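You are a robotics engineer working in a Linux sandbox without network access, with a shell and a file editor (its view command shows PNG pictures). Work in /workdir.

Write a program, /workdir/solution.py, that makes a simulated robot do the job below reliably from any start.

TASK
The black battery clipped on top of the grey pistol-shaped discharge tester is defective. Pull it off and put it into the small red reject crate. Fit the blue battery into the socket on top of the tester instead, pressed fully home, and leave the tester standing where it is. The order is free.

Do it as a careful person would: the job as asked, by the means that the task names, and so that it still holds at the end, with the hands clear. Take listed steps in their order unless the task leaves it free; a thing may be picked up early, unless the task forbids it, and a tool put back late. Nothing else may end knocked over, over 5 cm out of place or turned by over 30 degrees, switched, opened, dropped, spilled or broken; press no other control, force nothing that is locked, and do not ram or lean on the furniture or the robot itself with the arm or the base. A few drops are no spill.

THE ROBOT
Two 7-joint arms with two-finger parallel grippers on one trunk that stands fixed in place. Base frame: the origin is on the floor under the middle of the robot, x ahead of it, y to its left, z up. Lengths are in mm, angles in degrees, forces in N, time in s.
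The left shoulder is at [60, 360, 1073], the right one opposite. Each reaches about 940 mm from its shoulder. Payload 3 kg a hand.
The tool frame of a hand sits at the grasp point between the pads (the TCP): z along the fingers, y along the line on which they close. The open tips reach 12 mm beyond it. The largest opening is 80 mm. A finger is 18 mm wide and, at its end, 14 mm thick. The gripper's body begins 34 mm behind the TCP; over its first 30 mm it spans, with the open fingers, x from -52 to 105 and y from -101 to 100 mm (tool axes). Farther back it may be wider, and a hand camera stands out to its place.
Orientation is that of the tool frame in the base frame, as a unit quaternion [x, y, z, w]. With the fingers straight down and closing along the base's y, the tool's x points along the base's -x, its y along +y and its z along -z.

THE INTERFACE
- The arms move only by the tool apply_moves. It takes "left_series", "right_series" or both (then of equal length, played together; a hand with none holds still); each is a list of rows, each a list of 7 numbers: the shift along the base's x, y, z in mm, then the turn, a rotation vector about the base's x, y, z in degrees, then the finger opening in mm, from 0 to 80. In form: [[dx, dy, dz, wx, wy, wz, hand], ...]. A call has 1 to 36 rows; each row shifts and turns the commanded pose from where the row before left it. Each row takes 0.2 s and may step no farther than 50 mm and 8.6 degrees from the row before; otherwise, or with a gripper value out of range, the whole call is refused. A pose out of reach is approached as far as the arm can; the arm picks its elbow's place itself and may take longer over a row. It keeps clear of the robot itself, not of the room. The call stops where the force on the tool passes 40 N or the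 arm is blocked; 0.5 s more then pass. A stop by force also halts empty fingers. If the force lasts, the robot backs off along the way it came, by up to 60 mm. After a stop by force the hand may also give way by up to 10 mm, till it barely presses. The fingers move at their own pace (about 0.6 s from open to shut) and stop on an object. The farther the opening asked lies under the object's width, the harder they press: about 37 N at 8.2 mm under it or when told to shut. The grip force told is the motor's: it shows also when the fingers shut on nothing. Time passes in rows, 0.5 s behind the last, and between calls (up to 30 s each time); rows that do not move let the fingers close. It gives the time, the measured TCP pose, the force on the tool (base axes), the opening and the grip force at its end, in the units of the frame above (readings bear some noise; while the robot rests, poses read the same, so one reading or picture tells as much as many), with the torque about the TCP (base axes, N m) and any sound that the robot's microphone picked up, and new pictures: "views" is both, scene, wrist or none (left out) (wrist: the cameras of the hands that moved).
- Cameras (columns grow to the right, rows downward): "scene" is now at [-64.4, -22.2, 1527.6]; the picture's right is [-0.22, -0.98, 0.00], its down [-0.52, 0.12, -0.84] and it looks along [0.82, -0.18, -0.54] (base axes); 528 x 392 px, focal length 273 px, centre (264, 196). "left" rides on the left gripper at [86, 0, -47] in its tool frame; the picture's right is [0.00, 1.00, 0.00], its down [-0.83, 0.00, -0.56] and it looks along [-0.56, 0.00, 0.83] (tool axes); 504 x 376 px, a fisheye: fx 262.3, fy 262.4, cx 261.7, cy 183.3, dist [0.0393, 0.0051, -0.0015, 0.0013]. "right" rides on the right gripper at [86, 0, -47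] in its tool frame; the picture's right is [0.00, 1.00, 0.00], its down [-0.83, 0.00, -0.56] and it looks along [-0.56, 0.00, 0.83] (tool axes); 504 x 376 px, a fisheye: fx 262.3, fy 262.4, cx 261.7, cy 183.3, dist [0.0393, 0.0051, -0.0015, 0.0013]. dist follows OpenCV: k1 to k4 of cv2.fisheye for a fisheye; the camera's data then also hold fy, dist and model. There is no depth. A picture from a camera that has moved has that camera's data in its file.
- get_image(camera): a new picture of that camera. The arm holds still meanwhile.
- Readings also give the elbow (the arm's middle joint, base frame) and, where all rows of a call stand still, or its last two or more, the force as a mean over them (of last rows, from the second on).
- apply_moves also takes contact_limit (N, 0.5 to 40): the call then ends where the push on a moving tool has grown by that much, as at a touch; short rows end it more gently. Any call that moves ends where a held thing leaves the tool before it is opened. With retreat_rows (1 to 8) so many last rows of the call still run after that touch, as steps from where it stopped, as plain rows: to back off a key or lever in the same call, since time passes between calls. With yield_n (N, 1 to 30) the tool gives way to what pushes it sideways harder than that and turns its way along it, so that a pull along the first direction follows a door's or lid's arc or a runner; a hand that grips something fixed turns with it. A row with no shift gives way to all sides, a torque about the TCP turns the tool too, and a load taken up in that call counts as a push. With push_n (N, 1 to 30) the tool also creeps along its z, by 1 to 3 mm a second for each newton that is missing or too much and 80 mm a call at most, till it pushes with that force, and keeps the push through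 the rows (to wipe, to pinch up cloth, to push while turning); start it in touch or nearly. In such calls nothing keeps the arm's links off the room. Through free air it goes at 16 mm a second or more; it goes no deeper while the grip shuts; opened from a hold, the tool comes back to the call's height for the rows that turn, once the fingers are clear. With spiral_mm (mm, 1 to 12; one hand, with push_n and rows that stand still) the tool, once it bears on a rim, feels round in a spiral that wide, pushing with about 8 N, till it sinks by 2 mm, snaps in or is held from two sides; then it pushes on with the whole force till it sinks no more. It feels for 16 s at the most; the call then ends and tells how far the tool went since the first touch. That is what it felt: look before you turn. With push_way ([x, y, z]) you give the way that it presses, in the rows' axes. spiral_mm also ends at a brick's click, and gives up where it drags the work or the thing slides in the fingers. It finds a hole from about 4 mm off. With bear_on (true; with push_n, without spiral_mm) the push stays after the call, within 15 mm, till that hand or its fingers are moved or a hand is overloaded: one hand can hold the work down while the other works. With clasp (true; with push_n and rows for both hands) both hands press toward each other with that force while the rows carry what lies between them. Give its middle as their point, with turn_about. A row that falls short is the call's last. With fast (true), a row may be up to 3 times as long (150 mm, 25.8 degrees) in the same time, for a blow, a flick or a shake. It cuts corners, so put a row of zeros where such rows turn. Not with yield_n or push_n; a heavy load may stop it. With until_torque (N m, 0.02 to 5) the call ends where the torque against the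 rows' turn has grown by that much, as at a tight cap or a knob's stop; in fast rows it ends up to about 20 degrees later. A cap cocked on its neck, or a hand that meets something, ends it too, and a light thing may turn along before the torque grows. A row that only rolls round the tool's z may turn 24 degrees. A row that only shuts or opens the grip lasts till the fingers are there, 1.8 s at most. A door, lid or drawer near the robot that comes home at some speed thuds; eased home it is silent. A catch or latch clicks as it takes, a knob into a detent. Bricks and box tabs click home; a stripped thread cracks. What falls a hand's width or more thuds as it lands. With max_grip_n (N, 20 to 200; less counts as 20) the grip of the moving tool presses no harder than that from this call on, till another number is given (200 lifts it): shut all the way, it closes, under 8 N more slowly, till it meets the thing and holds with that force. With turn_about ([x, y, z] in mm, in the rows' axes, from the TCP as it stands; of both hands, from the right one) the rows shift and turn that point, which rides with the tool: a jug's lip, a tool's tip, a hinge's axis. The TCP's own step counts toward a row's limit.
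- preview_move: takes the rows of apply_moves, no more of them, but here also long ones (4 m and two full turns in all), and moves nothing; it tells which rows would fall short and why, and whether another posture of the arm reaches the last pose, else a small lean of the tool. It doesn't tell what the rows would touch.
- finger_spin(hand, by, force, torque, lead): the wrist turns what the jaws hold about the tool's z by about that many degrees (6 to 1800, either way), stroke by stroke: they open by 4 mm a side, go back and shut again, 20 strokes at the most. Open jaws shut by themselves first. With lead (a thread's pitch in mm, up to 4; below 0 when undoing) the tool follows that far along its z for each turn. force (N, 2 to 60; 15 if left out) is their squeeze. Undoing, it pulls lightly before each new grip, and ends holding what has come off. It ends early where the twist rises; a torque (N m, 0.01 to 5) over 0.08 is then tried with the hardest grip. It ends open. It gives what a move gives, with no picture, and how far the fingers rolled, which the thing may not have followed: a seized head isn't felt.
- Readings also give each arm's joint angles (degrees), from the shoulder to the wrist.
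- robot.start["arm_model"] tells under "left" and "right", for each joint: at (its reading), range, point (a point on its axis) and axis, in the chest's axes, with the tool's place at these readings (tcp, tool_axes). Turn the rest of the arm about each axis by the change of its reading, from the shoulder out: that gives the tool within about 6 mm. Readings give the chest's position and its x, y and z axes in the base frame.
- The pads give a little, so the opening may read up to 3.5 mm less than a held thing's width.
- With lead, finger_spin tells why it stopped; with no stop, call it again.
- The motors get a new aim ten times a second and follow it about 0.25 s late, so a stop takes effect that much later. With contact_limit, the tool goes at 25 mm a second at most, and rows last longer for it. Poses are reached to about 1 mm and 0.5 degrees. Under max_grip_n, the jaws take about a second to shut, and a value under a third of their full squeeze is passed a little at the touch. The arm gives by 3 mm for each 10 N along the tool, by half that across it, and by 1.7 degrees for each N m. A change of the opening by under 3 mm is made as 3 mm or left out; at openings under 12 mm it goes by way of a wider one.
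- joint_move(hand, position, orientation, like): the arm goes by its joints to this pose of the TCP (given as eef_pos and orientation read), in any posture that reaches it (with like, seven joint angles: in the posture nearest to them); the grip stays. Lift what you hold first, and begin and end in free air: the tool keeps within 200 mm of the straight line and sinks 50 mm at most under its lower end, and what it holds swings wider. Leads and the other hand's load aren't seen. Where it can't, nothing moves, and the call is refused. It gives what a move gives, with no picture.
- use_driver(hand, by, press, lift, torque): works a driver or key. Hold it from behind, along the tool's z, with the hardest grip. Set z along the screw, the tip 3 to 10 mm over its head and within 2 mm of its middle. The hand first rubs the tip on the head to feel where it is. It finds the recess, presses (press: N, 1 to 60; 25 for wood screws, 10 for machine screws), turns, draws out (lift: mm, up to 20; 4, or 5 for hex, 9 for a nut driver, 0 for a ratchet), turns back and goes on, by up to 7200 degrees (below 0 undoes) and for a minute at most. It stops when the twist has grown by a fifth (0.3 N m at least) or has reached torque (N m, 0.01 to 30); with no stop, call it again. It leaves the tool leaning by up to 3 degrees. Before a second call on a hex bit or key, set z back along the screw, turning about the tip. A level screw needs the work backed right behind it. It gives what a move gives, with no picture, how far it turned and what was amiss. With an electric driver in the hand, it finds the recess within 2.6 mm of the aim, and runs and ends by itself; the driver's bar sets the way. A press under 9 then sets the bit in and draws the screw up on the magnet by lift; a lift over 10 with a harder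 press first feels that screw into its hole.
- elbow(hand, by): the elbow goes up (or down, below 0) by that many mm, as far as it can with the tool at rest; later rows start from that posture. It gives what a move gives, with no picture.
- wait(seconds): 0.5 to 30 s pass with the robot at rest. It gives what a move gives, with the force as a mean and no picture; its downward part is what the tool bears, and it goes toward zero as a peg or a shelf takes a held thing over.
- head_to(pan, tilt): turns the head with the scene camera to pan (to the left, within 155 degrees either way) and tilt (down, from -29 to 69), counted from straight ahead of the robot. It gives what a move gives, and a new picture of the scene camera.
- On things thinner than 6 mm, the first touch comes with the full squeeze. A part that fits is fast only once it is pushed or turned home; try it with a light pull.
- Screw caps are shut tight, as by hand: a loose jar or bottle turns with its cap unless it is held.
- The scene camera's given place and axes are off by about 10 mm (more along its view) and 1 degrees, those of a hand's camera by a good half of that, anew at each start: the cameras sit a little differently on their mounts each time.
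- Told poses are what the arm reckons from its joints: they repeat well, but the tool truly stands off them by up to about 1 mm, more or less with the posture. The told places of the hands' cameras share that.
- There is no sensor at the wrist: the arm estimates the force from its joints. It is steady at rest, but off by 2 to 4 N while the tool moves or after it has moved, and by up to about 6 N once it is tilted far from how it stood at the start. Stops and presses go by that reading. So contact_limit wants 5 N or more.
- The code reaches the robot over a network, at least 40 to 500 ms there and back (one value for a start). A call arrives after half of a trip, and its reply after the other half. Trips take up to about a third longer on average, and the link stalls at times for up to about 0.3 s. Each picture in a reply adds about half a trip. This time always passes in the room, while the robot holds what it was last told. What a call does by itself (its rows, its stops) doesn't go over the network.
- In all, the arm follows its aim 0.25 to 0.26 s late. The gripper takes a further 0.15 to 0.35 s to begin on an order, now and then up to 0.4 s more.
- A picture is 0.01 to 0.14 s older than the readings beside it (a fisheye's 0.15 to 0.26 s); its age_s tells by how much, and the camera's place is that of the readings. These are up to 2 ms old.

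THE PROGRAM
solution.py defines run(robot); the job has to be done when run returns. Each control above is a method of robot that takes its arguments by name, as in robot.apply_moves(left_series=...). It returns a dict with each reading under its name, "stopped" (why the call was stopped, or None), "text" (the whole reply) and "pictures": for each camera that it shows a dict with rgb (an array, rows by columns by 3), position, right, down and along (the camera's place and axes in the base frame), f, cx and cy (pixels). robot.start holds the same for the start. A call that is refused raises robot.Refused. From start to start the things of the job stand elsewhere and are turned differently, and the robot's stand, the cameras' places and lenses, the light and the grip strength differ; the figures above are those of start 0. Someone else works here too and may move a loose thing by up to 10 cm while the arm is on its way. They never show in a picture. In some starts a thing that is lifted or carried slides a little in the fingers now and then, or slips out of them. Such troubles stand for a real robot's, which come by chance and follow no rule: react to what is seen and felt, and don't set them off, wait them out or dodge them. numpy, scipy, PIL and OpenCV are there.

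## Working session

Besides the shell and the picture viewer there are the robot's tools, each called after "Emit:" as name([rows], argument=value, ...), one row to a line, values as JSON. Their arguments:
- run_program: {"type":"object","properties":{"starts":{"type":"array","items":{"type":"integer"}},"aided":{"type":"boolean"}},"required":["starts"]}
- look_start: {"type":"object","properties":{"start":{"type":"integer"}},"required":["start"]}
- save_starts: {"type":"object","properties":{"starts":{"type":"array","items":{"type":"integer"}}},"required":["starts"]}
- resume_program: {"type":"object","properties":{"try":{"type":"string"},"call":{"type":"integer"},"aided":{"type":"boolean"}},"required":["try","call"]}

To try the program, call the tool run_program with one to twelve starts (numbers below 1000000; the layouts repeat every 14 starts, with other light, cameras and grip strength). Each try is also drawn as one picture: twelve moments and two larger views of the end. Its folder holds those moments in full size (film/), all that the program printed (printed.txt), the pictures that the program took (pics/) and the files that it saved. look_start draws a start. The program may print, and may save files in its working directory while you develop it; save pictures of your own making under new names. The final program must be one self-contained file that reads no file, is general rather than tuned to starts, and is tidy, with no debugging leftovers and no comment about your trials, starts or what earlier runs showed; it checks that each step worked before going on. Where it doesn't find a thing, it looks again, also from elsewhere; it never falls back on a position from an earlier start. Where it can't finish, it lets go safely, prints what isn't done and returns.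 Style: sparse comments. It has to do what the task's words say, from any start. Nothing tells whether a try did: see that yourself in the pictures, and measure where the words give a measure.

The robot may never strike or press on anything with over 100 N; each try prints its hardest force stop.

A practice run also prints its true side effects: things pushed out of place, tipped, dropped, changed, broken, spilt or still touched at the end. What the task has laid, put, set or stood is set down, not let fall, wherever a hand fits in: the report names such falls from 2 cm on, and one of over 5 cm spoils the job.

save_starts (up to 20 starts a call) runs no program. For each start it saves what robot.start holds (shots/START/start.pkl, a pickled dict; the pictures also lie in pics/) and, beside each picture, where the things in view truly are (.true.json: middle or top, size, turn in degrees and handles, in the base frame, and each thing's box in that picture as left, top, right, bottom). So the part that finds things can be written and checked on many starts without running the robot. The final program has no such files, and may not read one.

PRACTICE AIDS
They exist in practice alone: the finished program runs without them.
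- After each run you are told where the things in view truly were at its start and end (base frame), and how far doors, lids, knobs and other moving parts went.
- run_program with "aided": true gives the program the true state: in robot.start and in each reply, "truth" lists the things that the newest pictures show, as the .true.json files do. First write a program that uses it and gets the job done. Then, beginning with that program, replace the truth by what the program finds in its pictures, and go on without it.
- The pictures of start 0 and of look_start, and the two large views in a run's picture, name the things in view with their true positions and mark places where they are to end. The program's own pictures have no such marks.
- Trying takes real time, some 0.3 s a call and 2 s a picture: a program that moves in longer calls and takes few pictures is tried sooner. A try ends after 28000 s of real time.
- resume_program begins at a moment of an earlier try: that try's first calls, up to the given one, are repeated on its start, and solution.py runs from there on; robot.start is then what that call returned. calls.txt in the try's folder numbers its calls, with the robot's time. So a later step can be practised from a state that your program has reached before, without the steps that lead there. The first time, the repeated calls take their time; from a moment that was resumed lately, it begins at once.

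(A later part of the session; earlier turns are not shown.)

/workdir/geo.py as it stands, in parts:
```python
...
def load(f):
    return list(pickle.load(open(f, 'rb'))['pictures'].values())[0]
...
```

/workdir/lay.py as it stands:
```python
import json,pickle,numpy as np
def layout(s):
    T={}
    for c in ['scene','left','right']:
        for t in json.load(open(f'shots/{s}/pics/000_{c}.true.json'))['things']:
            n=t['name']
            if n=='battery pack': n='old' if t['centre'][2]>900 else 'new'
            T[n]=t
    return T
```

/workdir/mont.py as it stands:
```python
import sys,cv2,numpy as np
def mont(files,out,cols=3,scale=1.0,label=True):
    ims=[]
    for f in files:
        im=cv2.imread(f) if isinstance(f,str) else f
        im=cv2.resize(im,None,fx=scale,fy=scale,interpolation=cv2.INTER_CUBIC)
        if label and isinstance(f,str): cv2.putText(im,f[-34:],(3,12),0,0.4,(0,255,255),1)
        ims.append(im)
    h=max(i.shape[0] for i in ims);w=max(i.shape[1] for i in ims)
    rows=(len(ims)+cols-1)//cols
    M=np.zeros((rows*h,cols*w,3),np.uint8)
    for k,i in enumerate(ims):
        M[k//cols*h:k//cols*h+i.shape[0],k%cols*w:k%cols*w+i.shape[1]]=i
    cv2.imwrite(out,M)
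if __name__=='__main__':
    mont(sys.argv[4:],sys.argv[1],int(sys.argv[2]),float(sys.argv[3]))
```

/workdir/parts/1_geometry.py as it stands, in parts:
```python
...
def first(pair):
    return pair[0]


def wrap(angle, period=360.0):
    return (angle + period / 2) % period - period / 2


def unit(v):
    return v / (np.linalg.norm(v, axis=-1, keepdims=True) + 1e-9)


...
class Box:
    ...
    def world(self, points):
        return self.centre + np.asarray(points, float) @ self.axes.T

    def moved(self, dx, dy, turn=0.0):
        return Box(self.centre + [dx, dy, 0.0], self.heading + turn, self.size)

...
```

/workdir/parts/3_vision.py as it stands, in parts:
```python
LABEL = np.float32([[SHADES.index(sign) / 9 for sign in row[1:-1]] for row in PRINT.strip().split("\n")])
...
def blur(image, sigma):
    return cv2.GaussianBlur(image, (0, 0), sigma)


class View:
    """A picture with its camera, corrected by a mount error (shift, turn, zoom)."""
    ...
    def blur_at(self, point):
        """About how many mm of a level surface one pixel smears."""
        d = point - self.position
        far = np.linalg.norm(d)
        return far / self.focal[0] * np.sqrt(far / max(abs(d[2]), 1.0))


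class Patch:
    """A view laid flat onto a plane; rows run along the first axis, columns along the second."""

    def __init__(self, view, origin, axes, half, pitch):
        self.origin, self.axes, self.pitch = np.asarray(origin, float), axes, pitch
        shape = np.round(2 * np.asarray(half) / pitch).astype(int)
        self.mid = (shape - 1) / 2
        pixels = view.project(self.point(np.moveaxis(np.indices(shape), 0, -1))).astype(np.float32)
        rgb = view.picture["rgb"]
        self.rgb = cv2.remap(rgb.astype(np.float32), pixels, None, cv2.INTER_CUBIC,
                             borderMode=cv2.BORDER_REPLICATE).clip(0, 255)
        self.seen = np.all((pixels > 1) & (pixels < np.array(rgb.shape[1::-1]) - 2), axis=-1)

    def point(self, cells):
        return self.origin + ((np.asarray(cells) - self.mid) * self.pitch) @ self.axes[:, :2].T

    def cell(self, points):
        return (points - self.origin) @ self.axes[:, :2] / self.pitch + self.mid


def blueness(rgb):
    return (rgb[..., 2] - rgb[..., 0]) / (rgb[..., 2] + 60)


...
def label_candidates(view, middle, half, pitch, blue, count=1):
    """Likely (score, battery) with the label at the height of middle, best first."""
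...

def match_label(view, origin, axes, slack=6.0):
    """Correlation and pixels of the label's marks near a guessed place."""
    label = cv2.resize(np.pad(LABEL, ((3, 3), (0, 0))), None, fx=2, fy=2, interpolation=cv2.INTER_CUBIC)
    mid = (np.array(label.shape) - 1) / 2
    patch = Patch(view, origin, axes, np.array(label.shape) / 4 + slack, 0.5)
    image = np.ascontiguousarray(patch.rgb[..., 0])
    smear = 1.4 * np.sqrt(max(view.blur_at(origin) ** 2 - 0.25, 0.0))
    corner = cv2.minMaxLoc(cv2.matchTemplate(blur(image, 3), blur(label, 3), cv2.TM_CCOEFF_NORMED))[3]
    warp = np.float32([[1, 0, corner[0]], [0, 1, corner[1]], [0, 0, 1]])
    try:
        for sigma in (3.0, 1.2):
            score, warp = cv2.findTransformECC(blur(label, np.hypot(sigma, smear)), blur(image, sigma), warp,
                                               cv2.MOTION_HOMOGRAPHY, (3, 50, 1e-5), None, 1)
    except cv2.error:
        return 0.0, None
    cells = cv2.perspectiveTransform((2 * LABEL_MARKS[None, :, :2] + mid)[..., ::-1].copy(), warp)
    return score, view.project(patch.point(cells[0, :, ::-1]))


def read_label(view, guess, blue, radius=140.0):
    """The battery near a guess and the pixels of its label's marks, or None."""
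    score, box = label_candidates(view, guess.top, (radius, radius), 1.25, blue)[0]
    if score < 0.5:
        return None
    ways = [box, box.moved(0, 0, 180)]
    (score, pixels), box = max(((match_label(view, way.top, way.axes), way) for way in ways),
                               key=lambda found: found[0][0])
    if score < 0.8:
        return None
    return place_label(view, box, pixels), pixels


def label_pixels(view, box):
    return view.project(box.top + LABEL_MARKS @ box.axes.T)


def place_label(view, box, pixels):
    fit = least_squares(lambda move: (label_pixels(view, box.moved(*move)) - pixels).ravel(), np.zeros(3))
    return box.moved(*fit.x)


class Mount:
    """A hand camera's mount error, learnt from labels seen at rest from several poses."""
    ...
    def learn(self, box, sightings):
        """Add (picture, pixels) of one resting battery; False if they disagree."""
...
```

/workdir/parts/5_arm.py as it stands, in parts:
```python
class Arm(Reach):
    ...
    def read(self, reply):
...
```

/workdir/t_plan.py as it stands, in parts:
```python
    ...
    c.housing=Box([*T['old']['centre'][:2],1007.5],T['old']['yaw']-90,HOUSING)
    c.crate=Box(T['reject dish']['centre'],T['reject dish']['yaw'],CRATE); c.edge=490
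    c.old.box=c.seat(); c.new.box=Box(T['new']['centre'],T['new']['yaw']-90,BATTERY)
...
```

View /workdir/tmp/m.png

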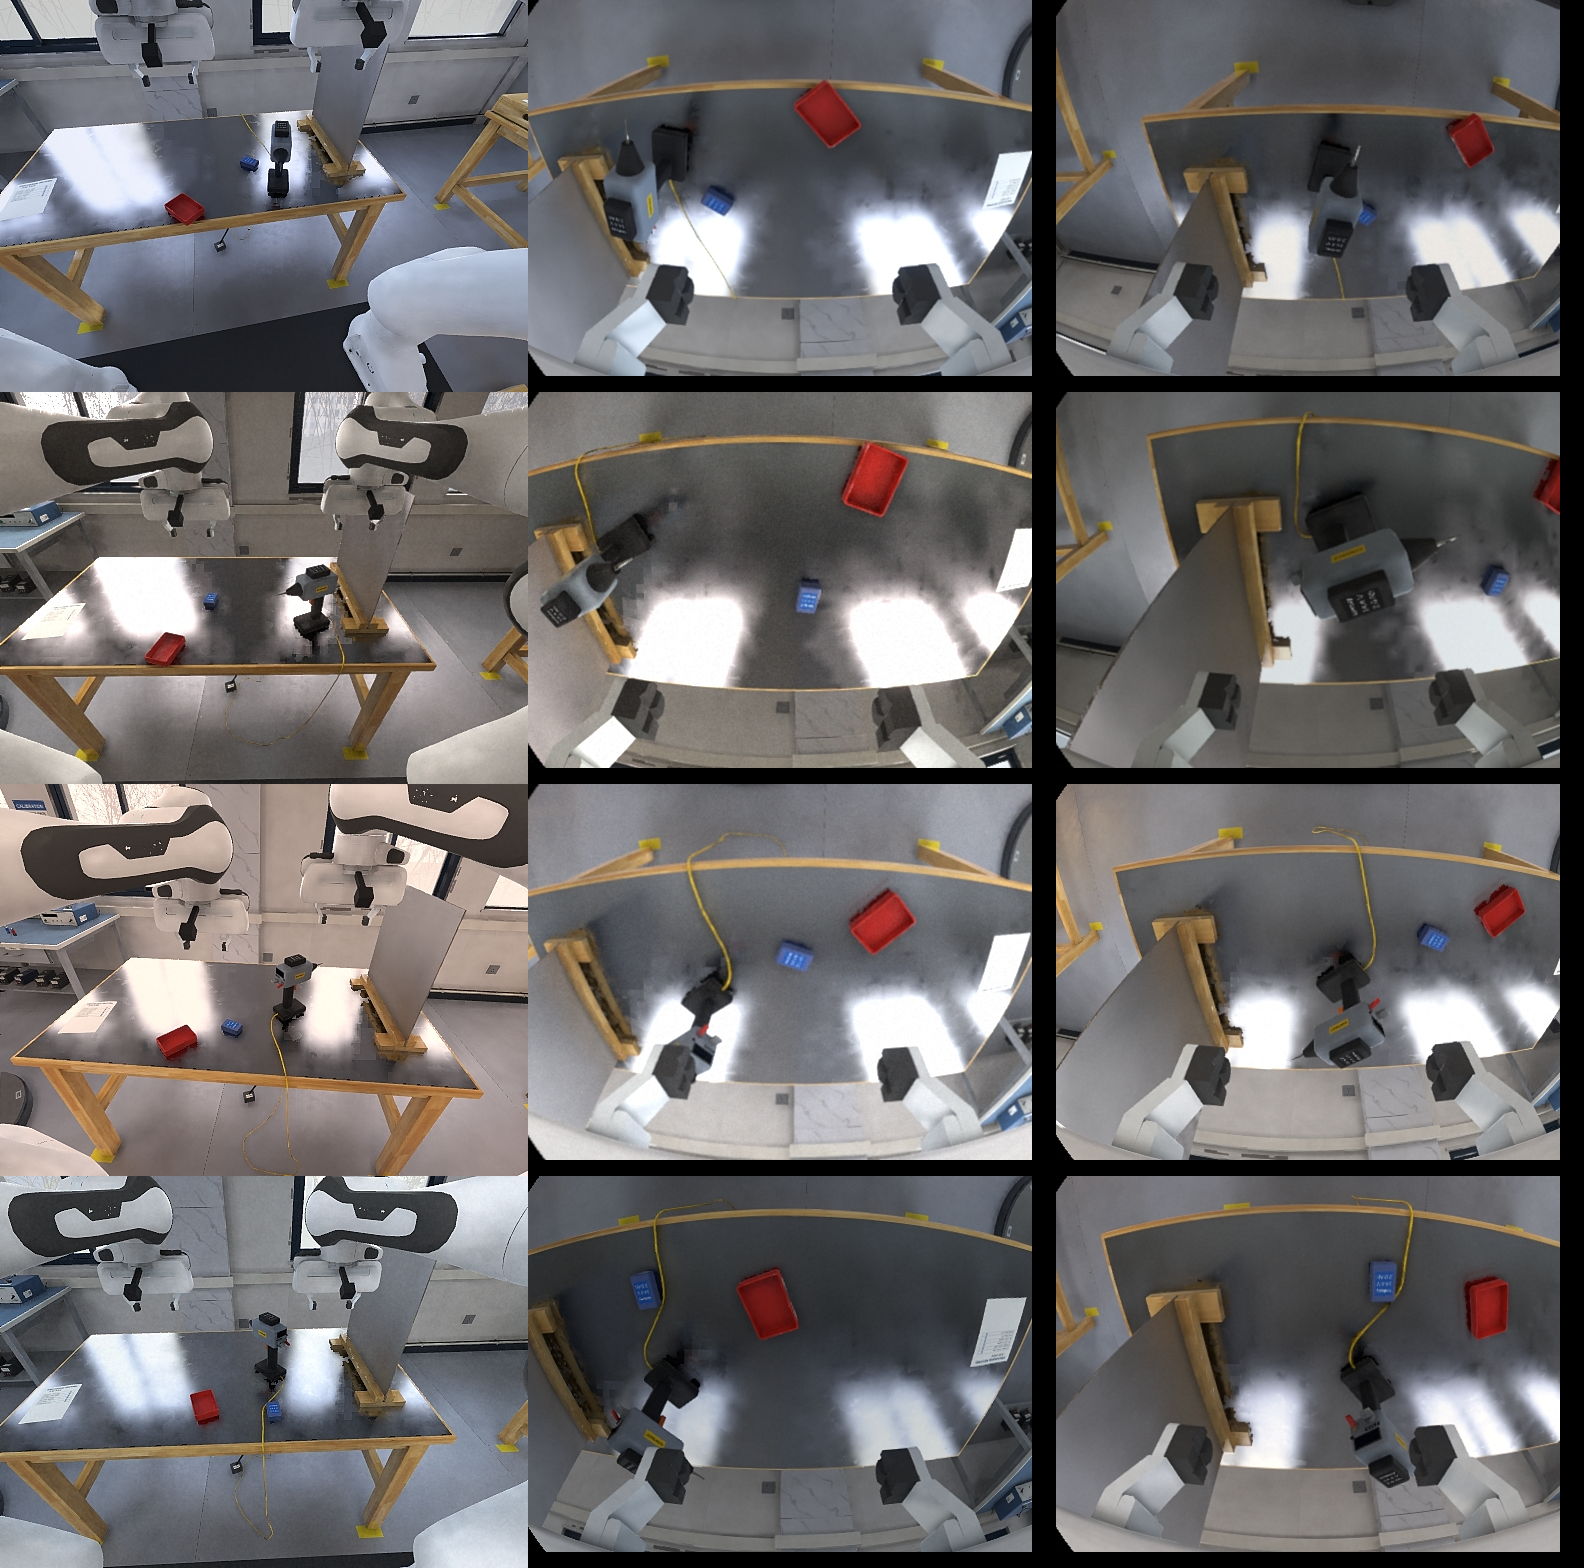

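View /workdir/tmp/m2.png

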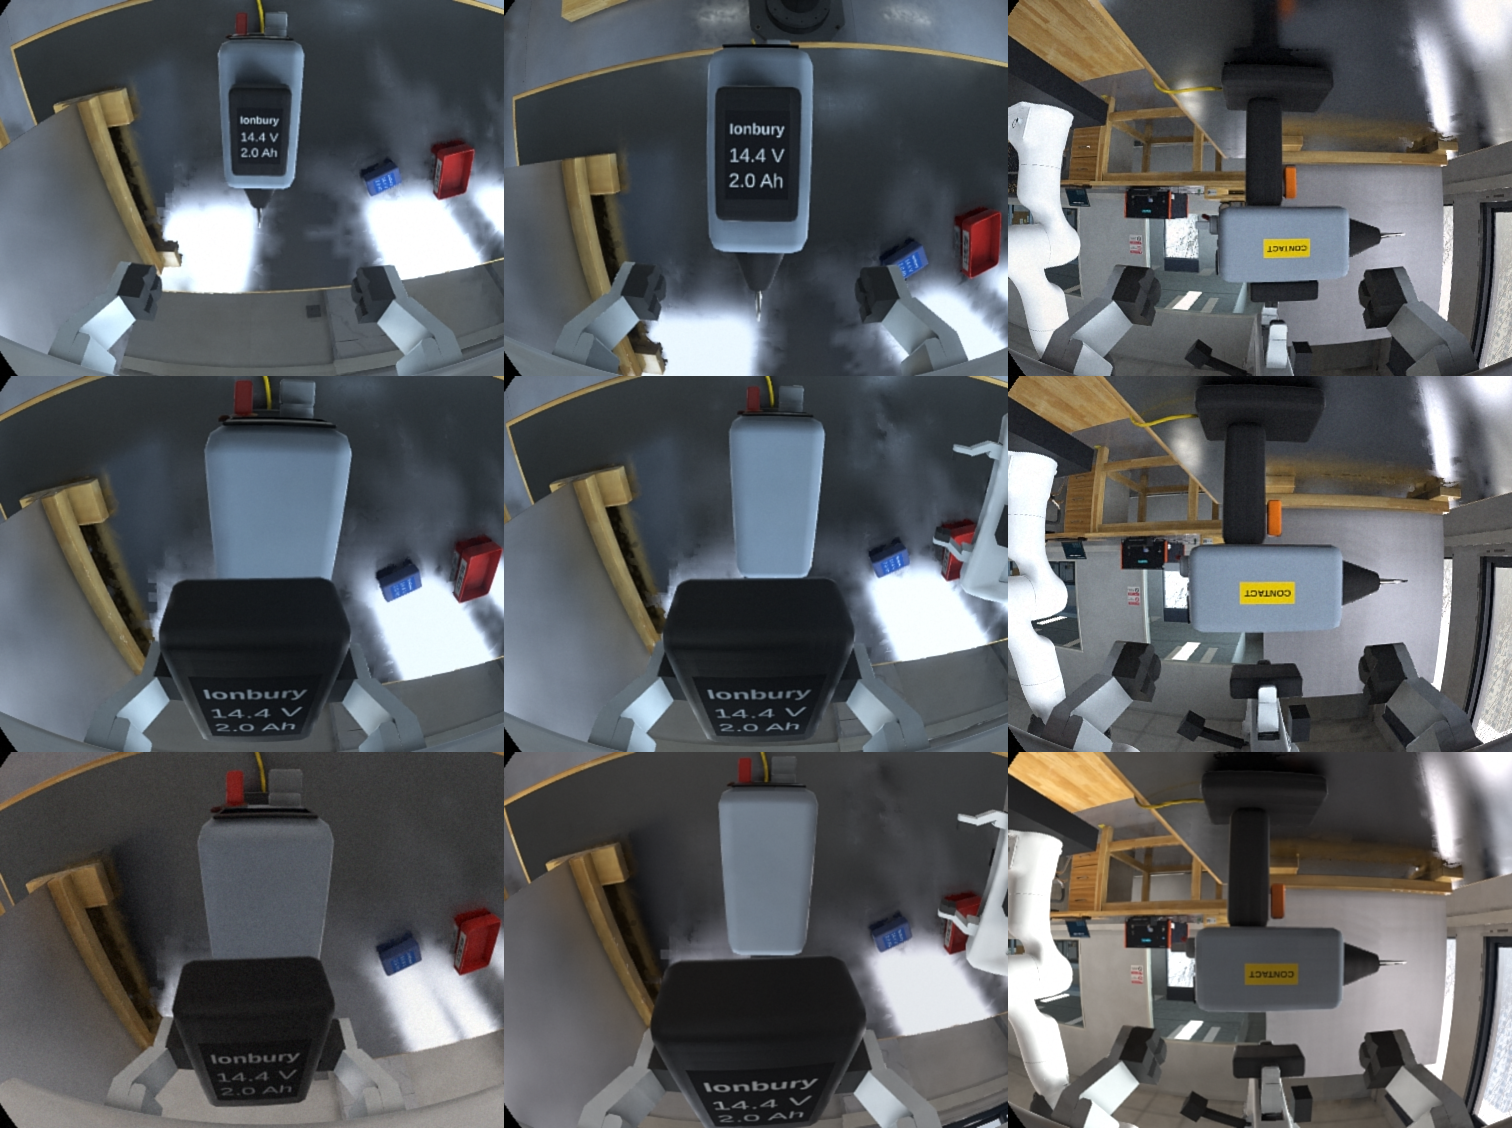

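```bash
cd /workdir && cat > ld.py <<'E'
import glob,time,pickle,sys,os
for _f in sorted(glob.glob('/workdir/parts/[1-9]*.py')): exec(compile(open(_f).read(),_f,'exec'))
from lay import layout
from geo import load,gam
from mont import mont
np.set_printoptions(suppress=True,linewidth=200,precision=2)
def start(s): return pickle.load(open(f'/workdir/shots/{s}/start.pkl','rb'))
E
cat > t_lab.py <<'E'
from ld import *
true=Box([640,-188,1063],-4.5,BATTERY)
m=Mount(); seen=[]
for n in 'a1 a2 a3 a4 a5'.split():
    pic=load(f'runs/003_start0/{n}.pkl'); t=time.time()
    v=View(pic); c=label_candidates(v,true.top+[30,20,0],(140,140),1.25,False,2)
    r=read_label(v,true.moved(30,20),False)
    print(n,[(round(float(s),2),b.centre[:2].round(),b.heading) for s,b in c], r and (r[0].centre,r[0].heading),round(time.time()-t,2))
    if r: seen.append((pic,r[1]))
print(m.learn(true,seen),m.error)
for p,px in seen: b=place_label(View(p,m.error),true,px); print(b.centre,b.heading)
for s in range(20):
    st=start(s); T=layout(s); o=[]
    for c in ('scene','left','right'):
        cs=label_candidates(View(st['pictures'][c]),np.array([760,-80,1076.]),(260,360),2.0,False,2)
        o.append(' '.join(f"{sc:.2f}/{np.linalg.norm(b.centre-T['old']['centre']):3.0f}/{wrap(b.heading-T['old']['yaw']+90):4.0f}" for sc,b in cs))
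    print(s,' | '.join(o))
E
python3 t_lab.py
```

```text
a1 [(0.61, array([ 641., -191.]), 352.5), (0.49, array([ 584., -172.]), 262.5)] (array([ 640.32, -190.61, 1063.  ]), 355.26718826345245) 0.13
a2 [(0.53, array([ 641., -191.]), 352.5), (0.52, array([ 583., -224.]), 262.5)] (array([ 640.44, -190.28, 1063.  ]), 355.2663540490514) 0.12
a3 [(0.66, array([ 641., -190.]), 352.5), (0.48, array([564., -89.]), 180.0)] (array([ 640.01, -190.13, 1063.  ]), 355.2803124731257) 0.1
a4 [(0.51, array([ 667., -230.]), 180.0), (0.46, array([ 642., -185.]), 172.5)] None 0.15
a5 [(0.46, array([ 611., -251.]), 225.0), (0.43, array([ 571., -217.]), 255.0)] None 0.08
True [-0.02 -3.3  -2.19 -0.14  0.33 -0.08 -0.  ]
[ 636.94 -189.23 1063.  ] -4.5094278147770686
[ 636.98 -189.21 1063.  ] -4.523744569122076
[ 636.89 -189.17 1063.  ] -4.590854285543567
0 0.80/273/ 176 0.72/341/ -18 | 0.78/  9/  -4 0.73/377/  19 | 0.63/311/ 132 0.62/133/  26
1 0.79/311/ -38 0.77/302/  -1 | 0.61/ 55/-166 0.58/119/-166 | 0.68/216/ 104 0.60/ 89/  96
2 0.74/163/-162 0.73/264/  11 | 0.66/360/  26 0.63/487/-139 | 0.59/ 89/  26 0.58/385/  64
3 0.77/198/ -80 0.75/385/ -72 | 0.77/112/ 176 0.71/297/ -72 | 0.72/316/-162 0.57/190/ -72
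4 0.78/ 88/  55 0.73/102/-162 | 0.69/164/  78 0.57/132/ -42 | 0.63/233/ 168 0.59/ 62/ 175
5 0.76/215/ 180 0.74/127/   7 | 0.59/171/-113 0.58/ 61/-113 | 0.78/ 13/  -0 0.73/152/ 164
6 0.78/207/ 132 0.77/200/ -78 | 0.63/442/ -26 0.63/252/  19 | 0.67/363/ 154 0.67/325/-161
7 0.78/225/ 172 0.77/101/-174 | 0.63/120/ -16 0.61/195/  36 | 0.72/449/-166 0.72/394/ 104
8 0.73/301/   2 0.70/155/ -12 | 0.71/304/  -5 0.68/219/ 138 | 0.69/347/  85 0.67/377/ 175
9 0.73/249/ -67 0.73/272/ -74 | 0.66/140/  38 0.60/ 97/  90 | 0.68/232/ -52 0.64/195/-112
10 0.80/226/-142 0.70/114/-157 | 0.63/153/ 113 0.61/258/-127 | 0.67/434/ 150 0.63/387/ -37
11 0.74/338/-173 0.74/322/ -53 | 0.71/133/  -0 0.66/332/ -38 | 0.67/425/-128 0.63/351/ 164
12 0.83/235/ -70 0.70/316/ -70 | 0.72/101/ 170 0.71/272/ 110 | 0.67/107/-160 0.65/244/ 110
13 0.73/194/  44 0.68/208/-129 | 0.68/141/-136 0.62/137/  28 | 0.67/192/ 141 0.56/172/ -39
14 0.75/211/-175 0.74/357/-160 | 0.85/  3/   5 0.67/111/   5 | 0.67/208/ -85 0.60/139/ 155
15 0.69/370/ -68 0.66/293/  22 | 0.57/136/  96 0.57/266/ -68 | 0.60/198/-158 0.57/186/-166
16 0.77/274/ -72 0.77/290/-154 | 0.67/368/-154 0.57/246/  -4 | 0.72/405/ -64 0.58/ 87/ -56
17 0.80/128/-177 0.72/231/  18 | 0.74/129/  -4 0.69/307/ -72 | 0.72/114/-170 0.61/125/ -80
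18 0.83/ 70/  32 0.72/103/-140 | 0.63/170/  85 0.62/100/ 138 | 0.57/ 57/ -95 0.57/160/-132
19 0.76/126/-113 0.75/286/-128 | 0.67/332/ 104 0.62/148/-106 | 0.71/178/ 164 0.70/ 94/ 157
```

```bash
cd /workdir && cat > t_ev.py <<'E'
from ld import *
def bal(rgb):
    f=rgb.astype(np.float32); return f*(100/np.median(f.reshape(-1,3),axis=0))
ims=[]
for s in (0,1,3,5,10,11):
    st=start(s); T=layout(s)
    for c in ('scene','left','right'):
        p=dict(st['pictures'][c]); print(s,c,np.median(p['rgb'].reshape(-1,3),axis=0),end='; '); p['rgb']=bal(p['rgb'])
        P=Patch(View(p),[780,0,810],np.eye(3),(400,700),2.8)
        ims.append(gam((P.rgb*P.seen[...,None]).clip(0,255),0.8)[::-1,::-1,::-1].copy())
mont(ims,'tmp/m.png',3)
E
python3 t_ev.py
```

```text
0 scene [86. 91. 97.]; 0 left [81. 81. 82.]; 0 right [85. 91. 94.]; 1 scene [110. 111. 121.]; 1 left [102. 102. 106.]; 1 right [91. 90. 91.]; 3 scene [108. 106. 114.]; 3 left [85. 84. 87.]; 3 right [86. 86. 89.]; 5 scene [112. 104.  98.]; 5 left [113. 106. 100.]; 5 right [86. 83. 79.]; 10 scene [154. 135. 131.]; 10 left [131. 128. 130.]; 10 right [124. 119. 116.]; 11 scene [118. 120. 127.]; 11 left [68. 69. 72.]; 11 right [98. 93. 92.]; 
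```

View /workdir/tmp/m.png

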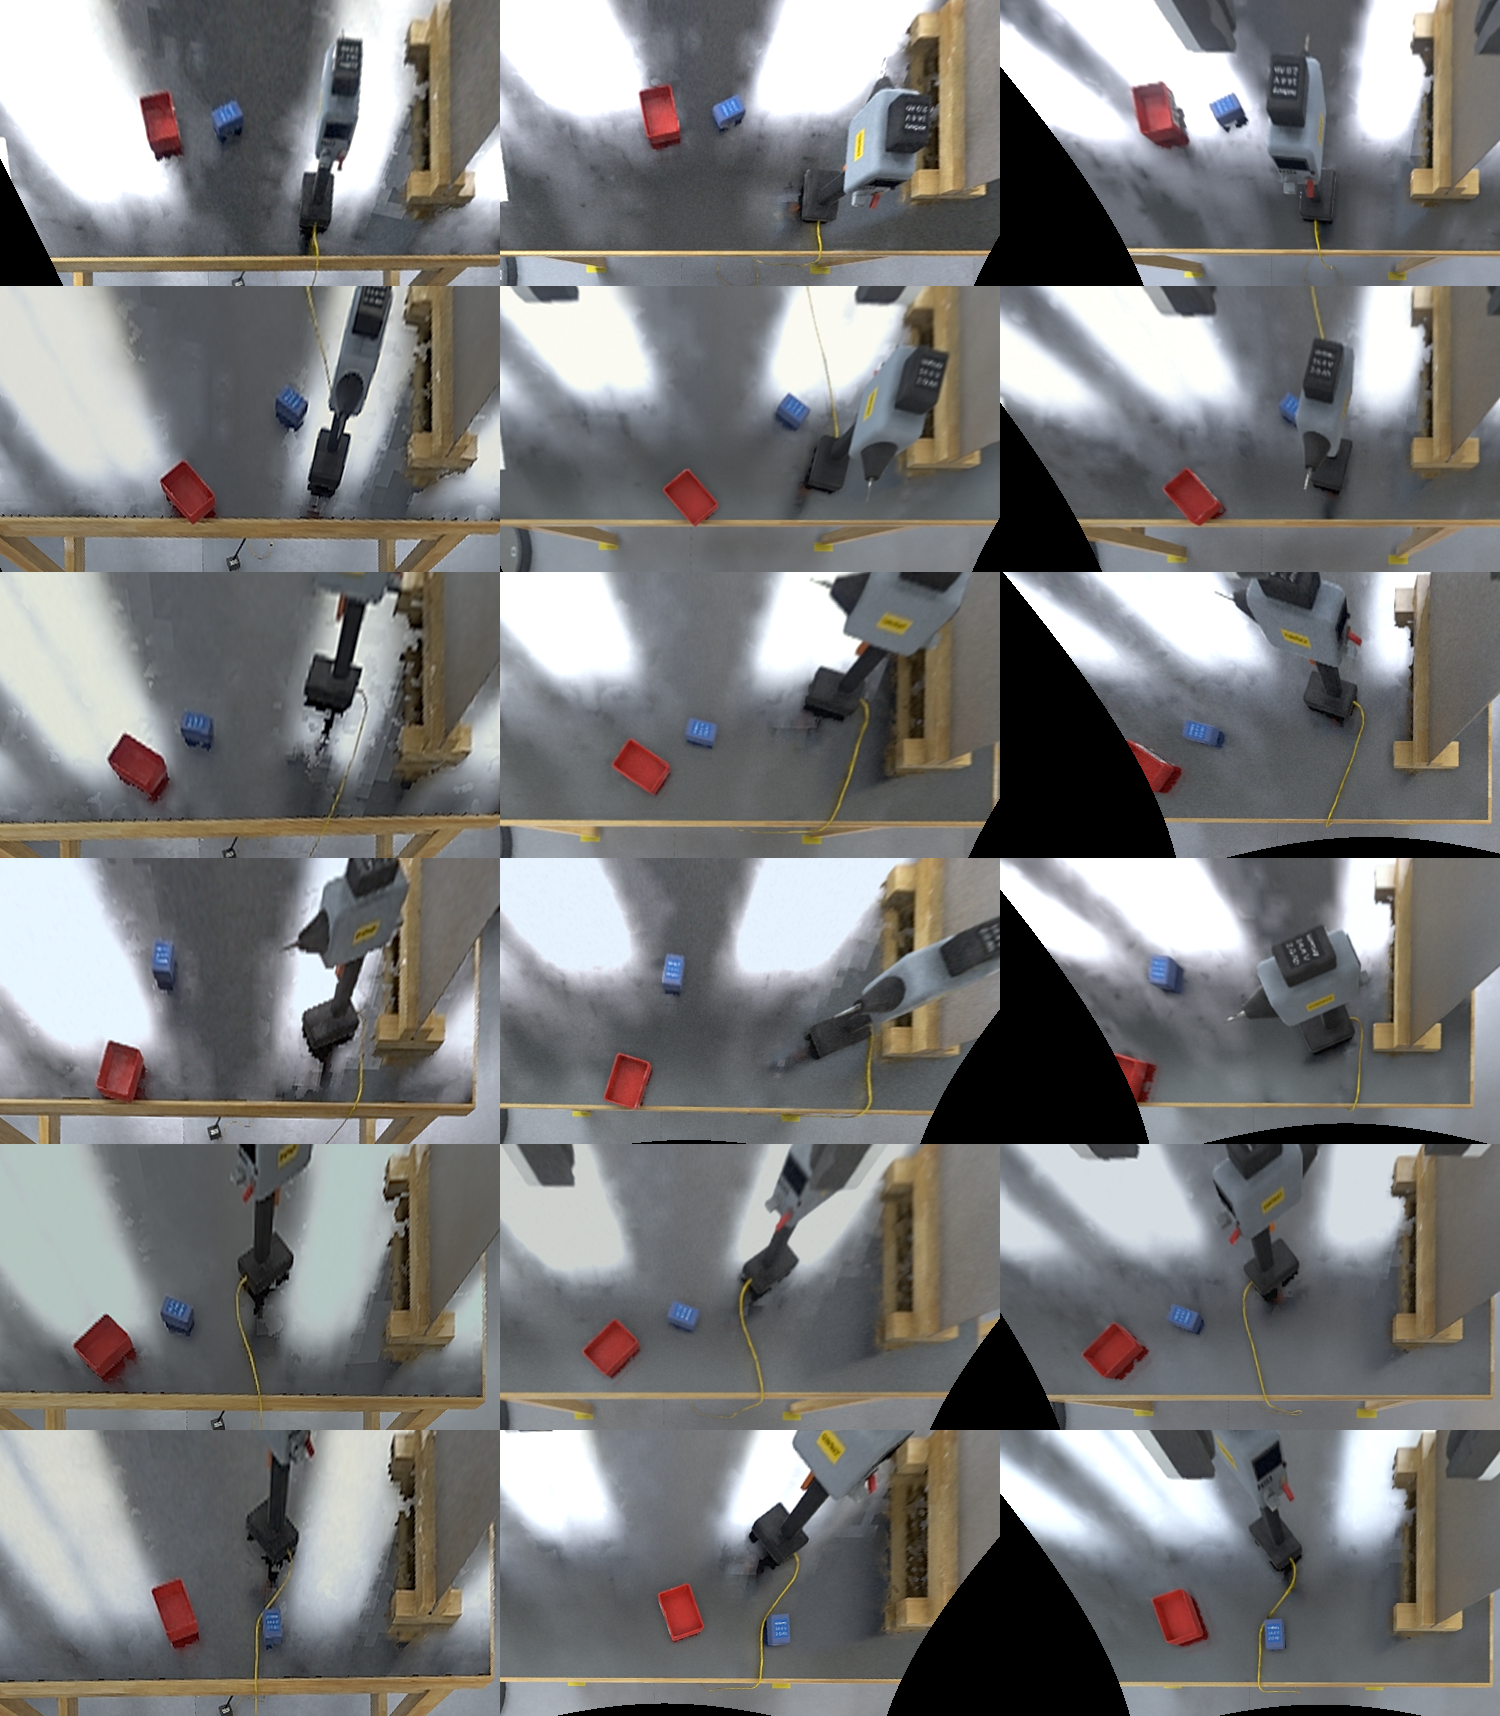

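```bash
cd /workdir && python3 - <<'E'
import re
p='parts/3_vision.py'; s=open(p).read()
s=s.replace('''        rgb = view.picture["rgb"]
        self.rgb = cv2.remap(rgb.astype(np.float32), pixels, None, cv2.INTER_CUBIC,
                             borderMode=cv2.BORDER_REPLICATE).clip(0, 255)
''','''        rgb = view.picture["rgb"]
        balanced = np.float32(100.0 * rgb / (np.median(rgb[::4, ::4], axis=(0, 1)) + 1))
        self.rgb = cv2.remap(balanced, pixels, None, cv2.INTER_CUBIC, borderMode=cv2.BORDER_REPLICATE).clip(0)
''')
s=s.replace('''    """A view laid flat onto a plane; rows run along the first axis, columns along the second."""''','''    """A view, colour-balanced and laid onto a plane; rows run along the first axis."""''')
a=s.index('def blueness'); b=s.index('def match_label')
s=s[:a]+'''def ramp(value, low, high):
    return np.clip((value - low) / (high - low), 0, 1)


def blueness(rgb):
    return ramp((rgb[..., 2] - rgb[..., 0]) / (rgb[..., 2] + 60), 0.2, 0.36)


def redness(rgb):
    return ramp((rgb[..., 0] - rgb[..., 1:].max(axis=-1)) / (rgb[..., 0] + 30), 0.2, 0.5)


def yellowness(rgb):
    return ramp((rgb[..., :2].min(axis=-1) - rgb[..., 2]) / (rgb[..., 0] + 30), 0.1, 0.22)


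def darkness(rgb):
    return ramp(rgb.max(axis=-1), 75, 45)


def label_candidates(view, middle, radius, blue, count=3, pitch=1.5):
    """Likely places of a battery whose label lies at the height of middle, best first."""
    patch = Patch(view, middle, np.eye(3), (radius, radius), pitch)
    image = blur(patch.rgb[..., 0], 1.0)
    allowed = patch.seen & ((blur(blueness(patch.rgb), 12 / pitch) > 0.35) == blue)
    soft = blur(np.pad(LABEL, ((10, 10), (3, 3))), np.hypot(pitch, 0.8 * view.blur_at(middle)))
    centre = (np.array(soft.shape[::-1]) - 1) / 2
    side = 2 * int(37 / pitch) + 1
    headings = np.arange(0, 360, 7.5)
    scores = []
    for heading in headings:
        warp = cv2.getRotationMatrix2D(centre, heading, 1 / pitch)
        warp[:, 2] += side // 2 - centre
        model, mask = (cv2.warpAffine(part, warp, (side, side)) for part in (soft, np.ones_like(soft)))
        model -= mask * model.sum() / mask.sum()
        mean, power = (cv2.filter2D(part, -1, mask / mask.sum()) for part in (image, image ** 2))
        spread = np.sqrt(mask.sum() * (np.maximum(power - mean ** 2, 0) + 36))
        scores.append(allowed * cv2.filter2D(image, -1, model / np.linalg.norm(model)) / spread)
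    which = np.argmax(scores, axis=0)
    return [Box(patch.point(cell) - UP * BATTERY[2] / 2, headings[which[cell]], BATTERY)
            for _, cell in peaks(np.max(scores, axis=0), 0.5, count, side // 3)]


def peaks(score, least, count, apart):
    score, found = score.copy(), []
    while len(found) < count and score.max() > least:
        cell = np.unravel_index(np.argmax(score), score.shape)
        found.append((score[cell], cell))
        cv2.circle(score, (int(cell[1]), int(cell[0])), apart, 0, -1)
    return found


'''+s[b:]
a=s.index('def read_label'); b=s.index('def label_pixels')
s=s[:a]+'''def read_label(view, top, blue, radius=150.0):
    """The upright battery whose label lies near a point, and the pixels of the label's marks."""
    for box in label_candidates(view, top, radius, blue):
        ways = [box, box.moved(0, 0, 180)]
        score, pixels, box = max(((*match_label(view, way.top, way.axes), way) for way in ways), key=first)
        if score > 0.85:
            return place_label(view, box, pixels), pixels
    return None, None


'''+s[b:]
open(p,'w').write(s)
E
cat > parts/4_find.py <<'E'


def silhouette(view, box, radius, count=80):
    """Points and normals of a rounded box's outline, cast onto the plane of its top."""
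    corners = np.array(list(itertools.product((-1, 1), repeat=3))) * (box.size / 2 - radius)
    ball = unit(np.array(list(itertools.product(range(-2, 3), repeat=3)), float))
    rays = box.world((corners[:, None] + radius * ball).reshape(-1, 3)) - view.position
    flat = view.position + rays * (box.top[2] - view.position[2]) / rays[:, 2:]
    ring = flat[cv2.convexHull(np.float32(flat[:, :2]), returnPoints=False)[:, 0]]
    sides = np.roll(ring, -1, axis=0) - ring
    run = np.r_[0, np.cumsum(np.linalg.norm(sides, axis=1))]
    at = (np.arange(count) + 0.5) * run[-1] / count
    side = np.searchsorted(run, at) - 1
    return ring[side] + unit(sides[side]) * (at - run[side])[:, None], np.cross(unit(sides[side]), UP)


class Edges:
    """The edges in a view, laid onto the plane of a box's top."""

    def __init__(self, view, top, reach, feature=None):
        self.view, self.patch = view, Patch(view, top, np.eye(3), (reach, reach), 1.0)
        image = feature(self.patch.rgb) if feature else np.log(self.patch.rgb + 25)
        gx, gy = (np.atleast_3d(g) * self.patch.seen[..., None] for g in np.gradient(blur(image, 1.0), axis=(0, 1)))
        self.power = np.mean(gx * gx + gy * gy, axis=-1)
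        self.grain = np.stack([np.mean(gx * gx - gy * gy, axis=-1), np.mean(2 * gx * gy, axis=-1)], axis=-1)
        self.sure = self.grain / (self.power[..., None] + 0.02 ** 2)

    @staticmethod
    def doubled(normals):
        return np.column_stack([normals[:, 0] ** 2 - normals[:, 1] ** 2, 2 * normals[:, 0] * normals[:, 1]])

    def profiles(self, field, points, normals, steps):
        cells = self.patch.cell(points[:, None] + steps[:, None] * normals[:, None])
        values = cv2.remap(field, np.float32(cells[..., ::-1]), None, cv2.INTER_LINEAR)
        return np.sum(values * self.doubled(normals)[:, None], axis=-1)

    def settle(self, box, radius):
        """(share of the outline seen, box) after moving the box onto the edges near it."""
        for slack in (6.0, 4.0, 2.5, 2.5):
            points, normals = silhouette(self.view, box, radius)
            steps = np.arange(-slack, slack + 0.1, 0.25)
            nearest = np.argmax(self.profiles(self.grain, points, normals, steps), axis=1)
            weight = self.profiles(self.sure, points, normals, steps)[np.arange(len(points)), nearest].clip(0)
            slopes = np.column_stack([normals[:, :2], np.radians(np.cross(points - box.top, normals)[:, 2])])
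            fit = least_squares(lambda move: np.r_[weight * (slopes @ move - steps[nearest]), move / 20],
                                np.zeros(3), loss="soft_l1", f_scale=0.4)
            box = box.moved(*fit.x)
        return np.mean(weight * (np.abs(slopes @ fit.x - steps[nearest]) < 1.8)), box

    def search(self, box, radius, count=3):
        """The best (share, box) for a box of this size anywhere in reach."""
        turns = np.arange(-90, 90, 5.0)
        scores = []
        for turn in turns:
            points, normals = silhouette(self.view, box.moved(0, 0, turn), radius, 300)
            cells = np.round((points - box.top)[:, :2]).astype(int)
            half = np.abs(cells).max() + 6
            kernel = np.zeros((2 * half + 1, 2 * half + 1, 2), np.float32)
            kernel[cells[:, 0] + half, cells[:, 1] + half] = self.doubled(normals) / len(cells)
            scores.append(blur(sum(cv2.filter2D(self.sure[..., k], -1, kernel[..., k], borderType=cv2.BORDER_CONSTANT)
                                   for k in range(2)), 1.5))
        which = np.argmax(scores, axis=0)
        guesses = [box.moved(*(self.patch.point(cell) - box.top)[:2], turns[which[cell]])
                   for _, cell in peaks(np.max(scores, axis=0), 0.1, count, 12)]
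        return sorted((self.settle(guess, radius) for guess in guesses), key=first, reverse=True)


class Overview:
    """What several wide views agree on."""
    PITCH = 5.0

    def __init__(self, views):
        self.views = views

    def layer(self, feature, height, spread):
        """A patch over the whole bench, and each view's feature there (masked where unseen)."""
        patches = [Patch(view, [740, 0, height], np.eye(3), (380, 720), self.PITCH) for view in self.views]
        values = [blur(feature(patch.rgb), spread / self.PITCH) for patch in patches]
        return patches[0], np.ma.array(values, mask=[~patch.seen for patch in patches])

    def edge(self):
        patch, wood = self.layer(yellowness, BENCH, 4)
        rows = wood.filled(0).mean(axis=(0, 2))
        return patch.point((np.argmax(rows), 0))[0] if rows.max() > 0.12 else None

    def stand(self, edge):
        """The wooden stand and the tall plate in it."""
        patch, wood = self.layer(yellowness, BENCH + 20, 8)
        solid = np.ma.median(wood, axis=0).filled(0) > 0.7
        solid[:int(patch.cell(np.array([edge + 40, 0, 0]))[0])] = False
        _, labels, stats, _ = cv2.connectedComponentsWithStats(np.uint8(solid))
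        big = [k for k in range(1, len(stats)) if stats[k, cv2.CC_STAT_AREA] * self.PITCH ** 2 > 2500]
        if not big:
            return []
        points = patch.point(np.argwhere(np.isin(labels, big)))
        inner = points[np.argmin(np.abs(points[:, 1])), 1]
        x, y = points[:, 0].min() + 260, inner + 85 * np.sign(inner)
        return [Box([x, y, BENCH + 25], 0, (530, 180, 50)), Box([x, y, BENCH + 275], 0, (510, 30, 550))]

    def lead(self):
        patch, yellow = self.layer(yellowness, BENCH, 8)
        return patch.point(np.argwhere(np.ma.median(yellow, axis=0).filled(0) > 0.08))[::3]

    def testers(self):
        """Places where a dark foot, handle and battery line up."""
        layers = [self.layer(darkness, BENCH + height, spread)
                  for height, spread in ((20, 20), (25, 12), (70, 8), (120, 8), (263, 12))]
        score = np.mean([values.mean(axis=0).filled(0) for _, values in layers], axis=0)
        return [layers[-1][0].point(cell) for _, cell in peaks(score, 0.25, 3, 25)]

    def spots(self, feature, height, spread, agreed=False):
        """Places where any view, or most views, show the feature."""
        patch, values = self.layer(feature, height, spread)
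        score = np.ma.median(values, axis=0) if agreed else (values.max(axis=0) + values.mean(axis=0)) / 2
        return [(value, patch.point(cell)) for value, cell in peaks(score.filled(0), 0.3, 6, 14)]
E
cat > t_ov.py <<'E'
from ld import *
for s in range(20):
    st=start(s); T=layout(s); t=time.time()
    o=Overview([View(p) for p in st['pictures'].values()])
    e=o.edge(); sd=o.stand(e); d=lambda p,k: int(np.linalg.norm((p-T[k]['centre'])[:2]))
    print(s,e,sd[1].centre[:2]-[260,0],len(o.lead()),'T',[d(p,'old') for p in o.testers()],'B',[(round(float(v),2),d(p,'new')) for v,p in o.spots(blueness,818,12)],'C',[(round(float(v),2),d(p,'reject dish')) for v,p in o.spots(redness,815,30)],round(time.time()-t,2))
true=Box([640,-188,1063],-4.5,BATTERY)
m=Mount(); seen=[]
for n in 'a1 a2 a3 a4 a5'.split():
    pic=load(f'runs/003_start0/{n}.pkl'); t=time.time()
    v=View(pic)
    r=read_label(v,true.moved(30,20).top,False)
    print(n, r[0] and (r[0].centre,r[0].heading),round(time.time()-t,2))
    if r[0]: seen.append((pic,r[1]))
print(m.learn(true,seen),m.error)
H=Box([640,-188,1007.5],-4.5,HOUSING)
for p,px in seen: 
    v=View(p,m.error); b=place_label(v,true,px); t=time.time(); print(b.centre,b.heading,[(round(float(s),2),h.centre[:2],round(h.heading,1)) for s,h in Edges(v,H.moved(20,30).top,200).search(H.moved(20,30,20),10)][:2],round(time.time()-t,2))
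E
python3 t_ov.py
```

```text
0 472.5 [ 612.5 -522.5] 1959 T [53, 316, 236] B [(0.94, 8)] C [(0.81, 17), (0.49, 56), (0.45, 85), (0.3, 56)] 0.24
1 522.5 [ 657.5 -532.5] 2208 T [30, 153, 270] B [(0.92, 4)] C [(0.89, 7), (0.61, 62), (0.49, 78), (0.33, 69)] 0.23
2 477.5 [ 617.5 -537.5] 2532 T [35, 367, 425] B [(0.91, 2)] C [(0.95, 8), (0.61, 62), (0.58, 71), (0.51, 80), (0.46, 67), (0.3, 89)] 0.21
3 477.5 [ 617.5 -492.5] 2431 T [29, 142, 321] B [(0.92, 11)] C [(0.91, 13), (0.68, 59), (0.53, 84), (0.34, 74), (0.34, 62), (0.3, 73)] 0.22
4 477.5 [ 612.5 -537.5] 2184 T [27, 255, 171] B [(0.94, 8)] C [(0.95, 7), (0.62, 73), (0.52, 62), (0.48, 67), (0.47, 79), (0.36, 77)] 0.21
5 487.5 [ 627.5 -432.5] 2215 T [8, 122, 238] B [(0.82, 26)] C [(0.92, 24), (0.56, 46), (0.49, 59), (0.48, 91), (0.39, 80)] 0.22
6 522.5 [ 652.5 -537.5] 2203 T [36, 159, 287] B [(0.91, 3)] C [(0.84, 8), (0.53, 72), (0.43, 63), (0.37, 68), (0.32, 77)] 0.22
7 477.5 [ 637.5 -437.5] 2031 T [15, 135, 470] B [(0.93, 8)] C [(0.89, 4), (0.62, 67), (0.4, 75), (0.4, 71), (0.37, 67), (0.35, 73)] 0.22
8 472.5 [ 607.5 -437.5] 1916 T [32, 155, 331] B [(0.96, 4)] C [(0.78, 8), (0.47, 64), (0.45, 75)] 0.21
9 482.5 [ 617.5 -492.5] 2200 T [34, 162, 252] B [(0.82, 10)] C [(0.88, 15), (0.58, 61), (0.44, 70), (0.36, 60)] 0.22
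10 472.5 [ 612.5 -467.5] 2458 T [34, 159, 330] B [(0.9, 11)] C [(0.93, 7), (0.59, 62), (0.51, 67), (0.49, 77), (0.47, 71), (0.35, 83)] 0.23
11 472.5 [ 607.5 -487.5] 2654 T [31, 355, 149] B [(0.91, 8)] C [(0.9, 16), (0.66, 57), (0.49, 81), (0.41, 87), (0.36, 73), (0.36, 56)] 0.23
12 482.5 [ 617.5 -487.5] 2429 T [16, 309, 277] B [(0.91, 18)] C [(0.91, 13), (0.63, 72), (0.55, 75), (0.47, 62), (0.39, 83), (0.36, 58)] 0.23
13 467.5 [ 612.5 -432.5] 2354 T [15, 243, 180] B [(0.87, 11)] C [(0.94, 4), (0.7, 65), (0.64, 74), (0.54, 72), (0.43, 69), (0.41, 77)] 0.24
14 472.5 [ 597.5 -527.5] 2311 T [48, 275, 193] B [(0.93, 3)] C [(0.86, 6), (0.63, 75), (0.56, 66), (0.32, 82)] 0.24
15 487.5 [ 642.5 -532.5] 2448 T [41, 162, 159] B [(0.73, 21)] C [(0.87, 14), (0.55, 56), (0.54, 73), (0.48, 86), (0.36, 70)] 0.25
16 477.5 [ 607.5 -542.5] 2522 T [23, 404, 361] B [(0.9, 12)] C [(0.93, 11), (0.53, 59), (0.5, 70), (0.49, 81), (0.46, 71)] 0.24
17 467.5 [ 597.5 -497.5] 2395 T [40, 177, 229] B [(0.83, 11)] C [(0.85, 8), (0.61, 67), (0.6, 78), (0.5, 62), (0.5, 77), (0.33, 96)] 0.24
18 477.5 [ 617.5 -542.5] 2209 T [38, 205, 225] B [(0.91, 3)] C [(0.93, 7), (0.57, 73), (0.57, 62), (0.54, 77), (0.48, 72), (0.4, 66)] 0.25
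19 472.5 [ 622.5 -442.5] 2306 T [26, 139, 255] B [(0.92, 5)] C [(0.84, 12), (0.61, 59), (0.44, 72), (0.42, 63), (0.37, 82), (0.31, 82)] 0.25
a1 (array([ 640.32, -190.61, 1063.  ]), 355.26204132161257) 0.28
a2 (array([ 640.44, -190.28, 1063.  ]), 355.2685893517518) 0.24
a3 (array([ 640.01, -190.13, 1063.  ]), 355.3032643803097) 0.23
a4 (array([ 640.74, -190.31, 1063.  ]), 355.27016617426943) 0.24
a5 None 0.23
True [ 0.04 -3.47 -2.49 -0.18  0.35 -0.24 -0.  ]
[ 636.87 -189.22 1063.  ] -4.362796479611881 [(0.82, array([ 639.77, -189.22]), -4.5), (0.76, array([ 635.82, -188.88]), -4.5)] 0.5
[ 636.9 -189.1 1063. ] -4.365030440187303 [(0.69, array([ 636.12, -188.82]), -4.6), (0.64, array([ 644.3, -189.6]), -4.8)] 0.46
[ 636.81 -189.11 1063.  ] -4.407508368074151 [(0.88, array([ 635.9 , -188.79]), -4.4), (0.63, array([ 666.24, -191.17]), -4.5)] 0.46
[ 636.87 -189.17 1063.  ] -4.347603489387965 [(0.57, array([ 657.02, -189.87]), -3.5), (0.33, array([ 673.15, -254.88]), -2.0)] 0.53
```

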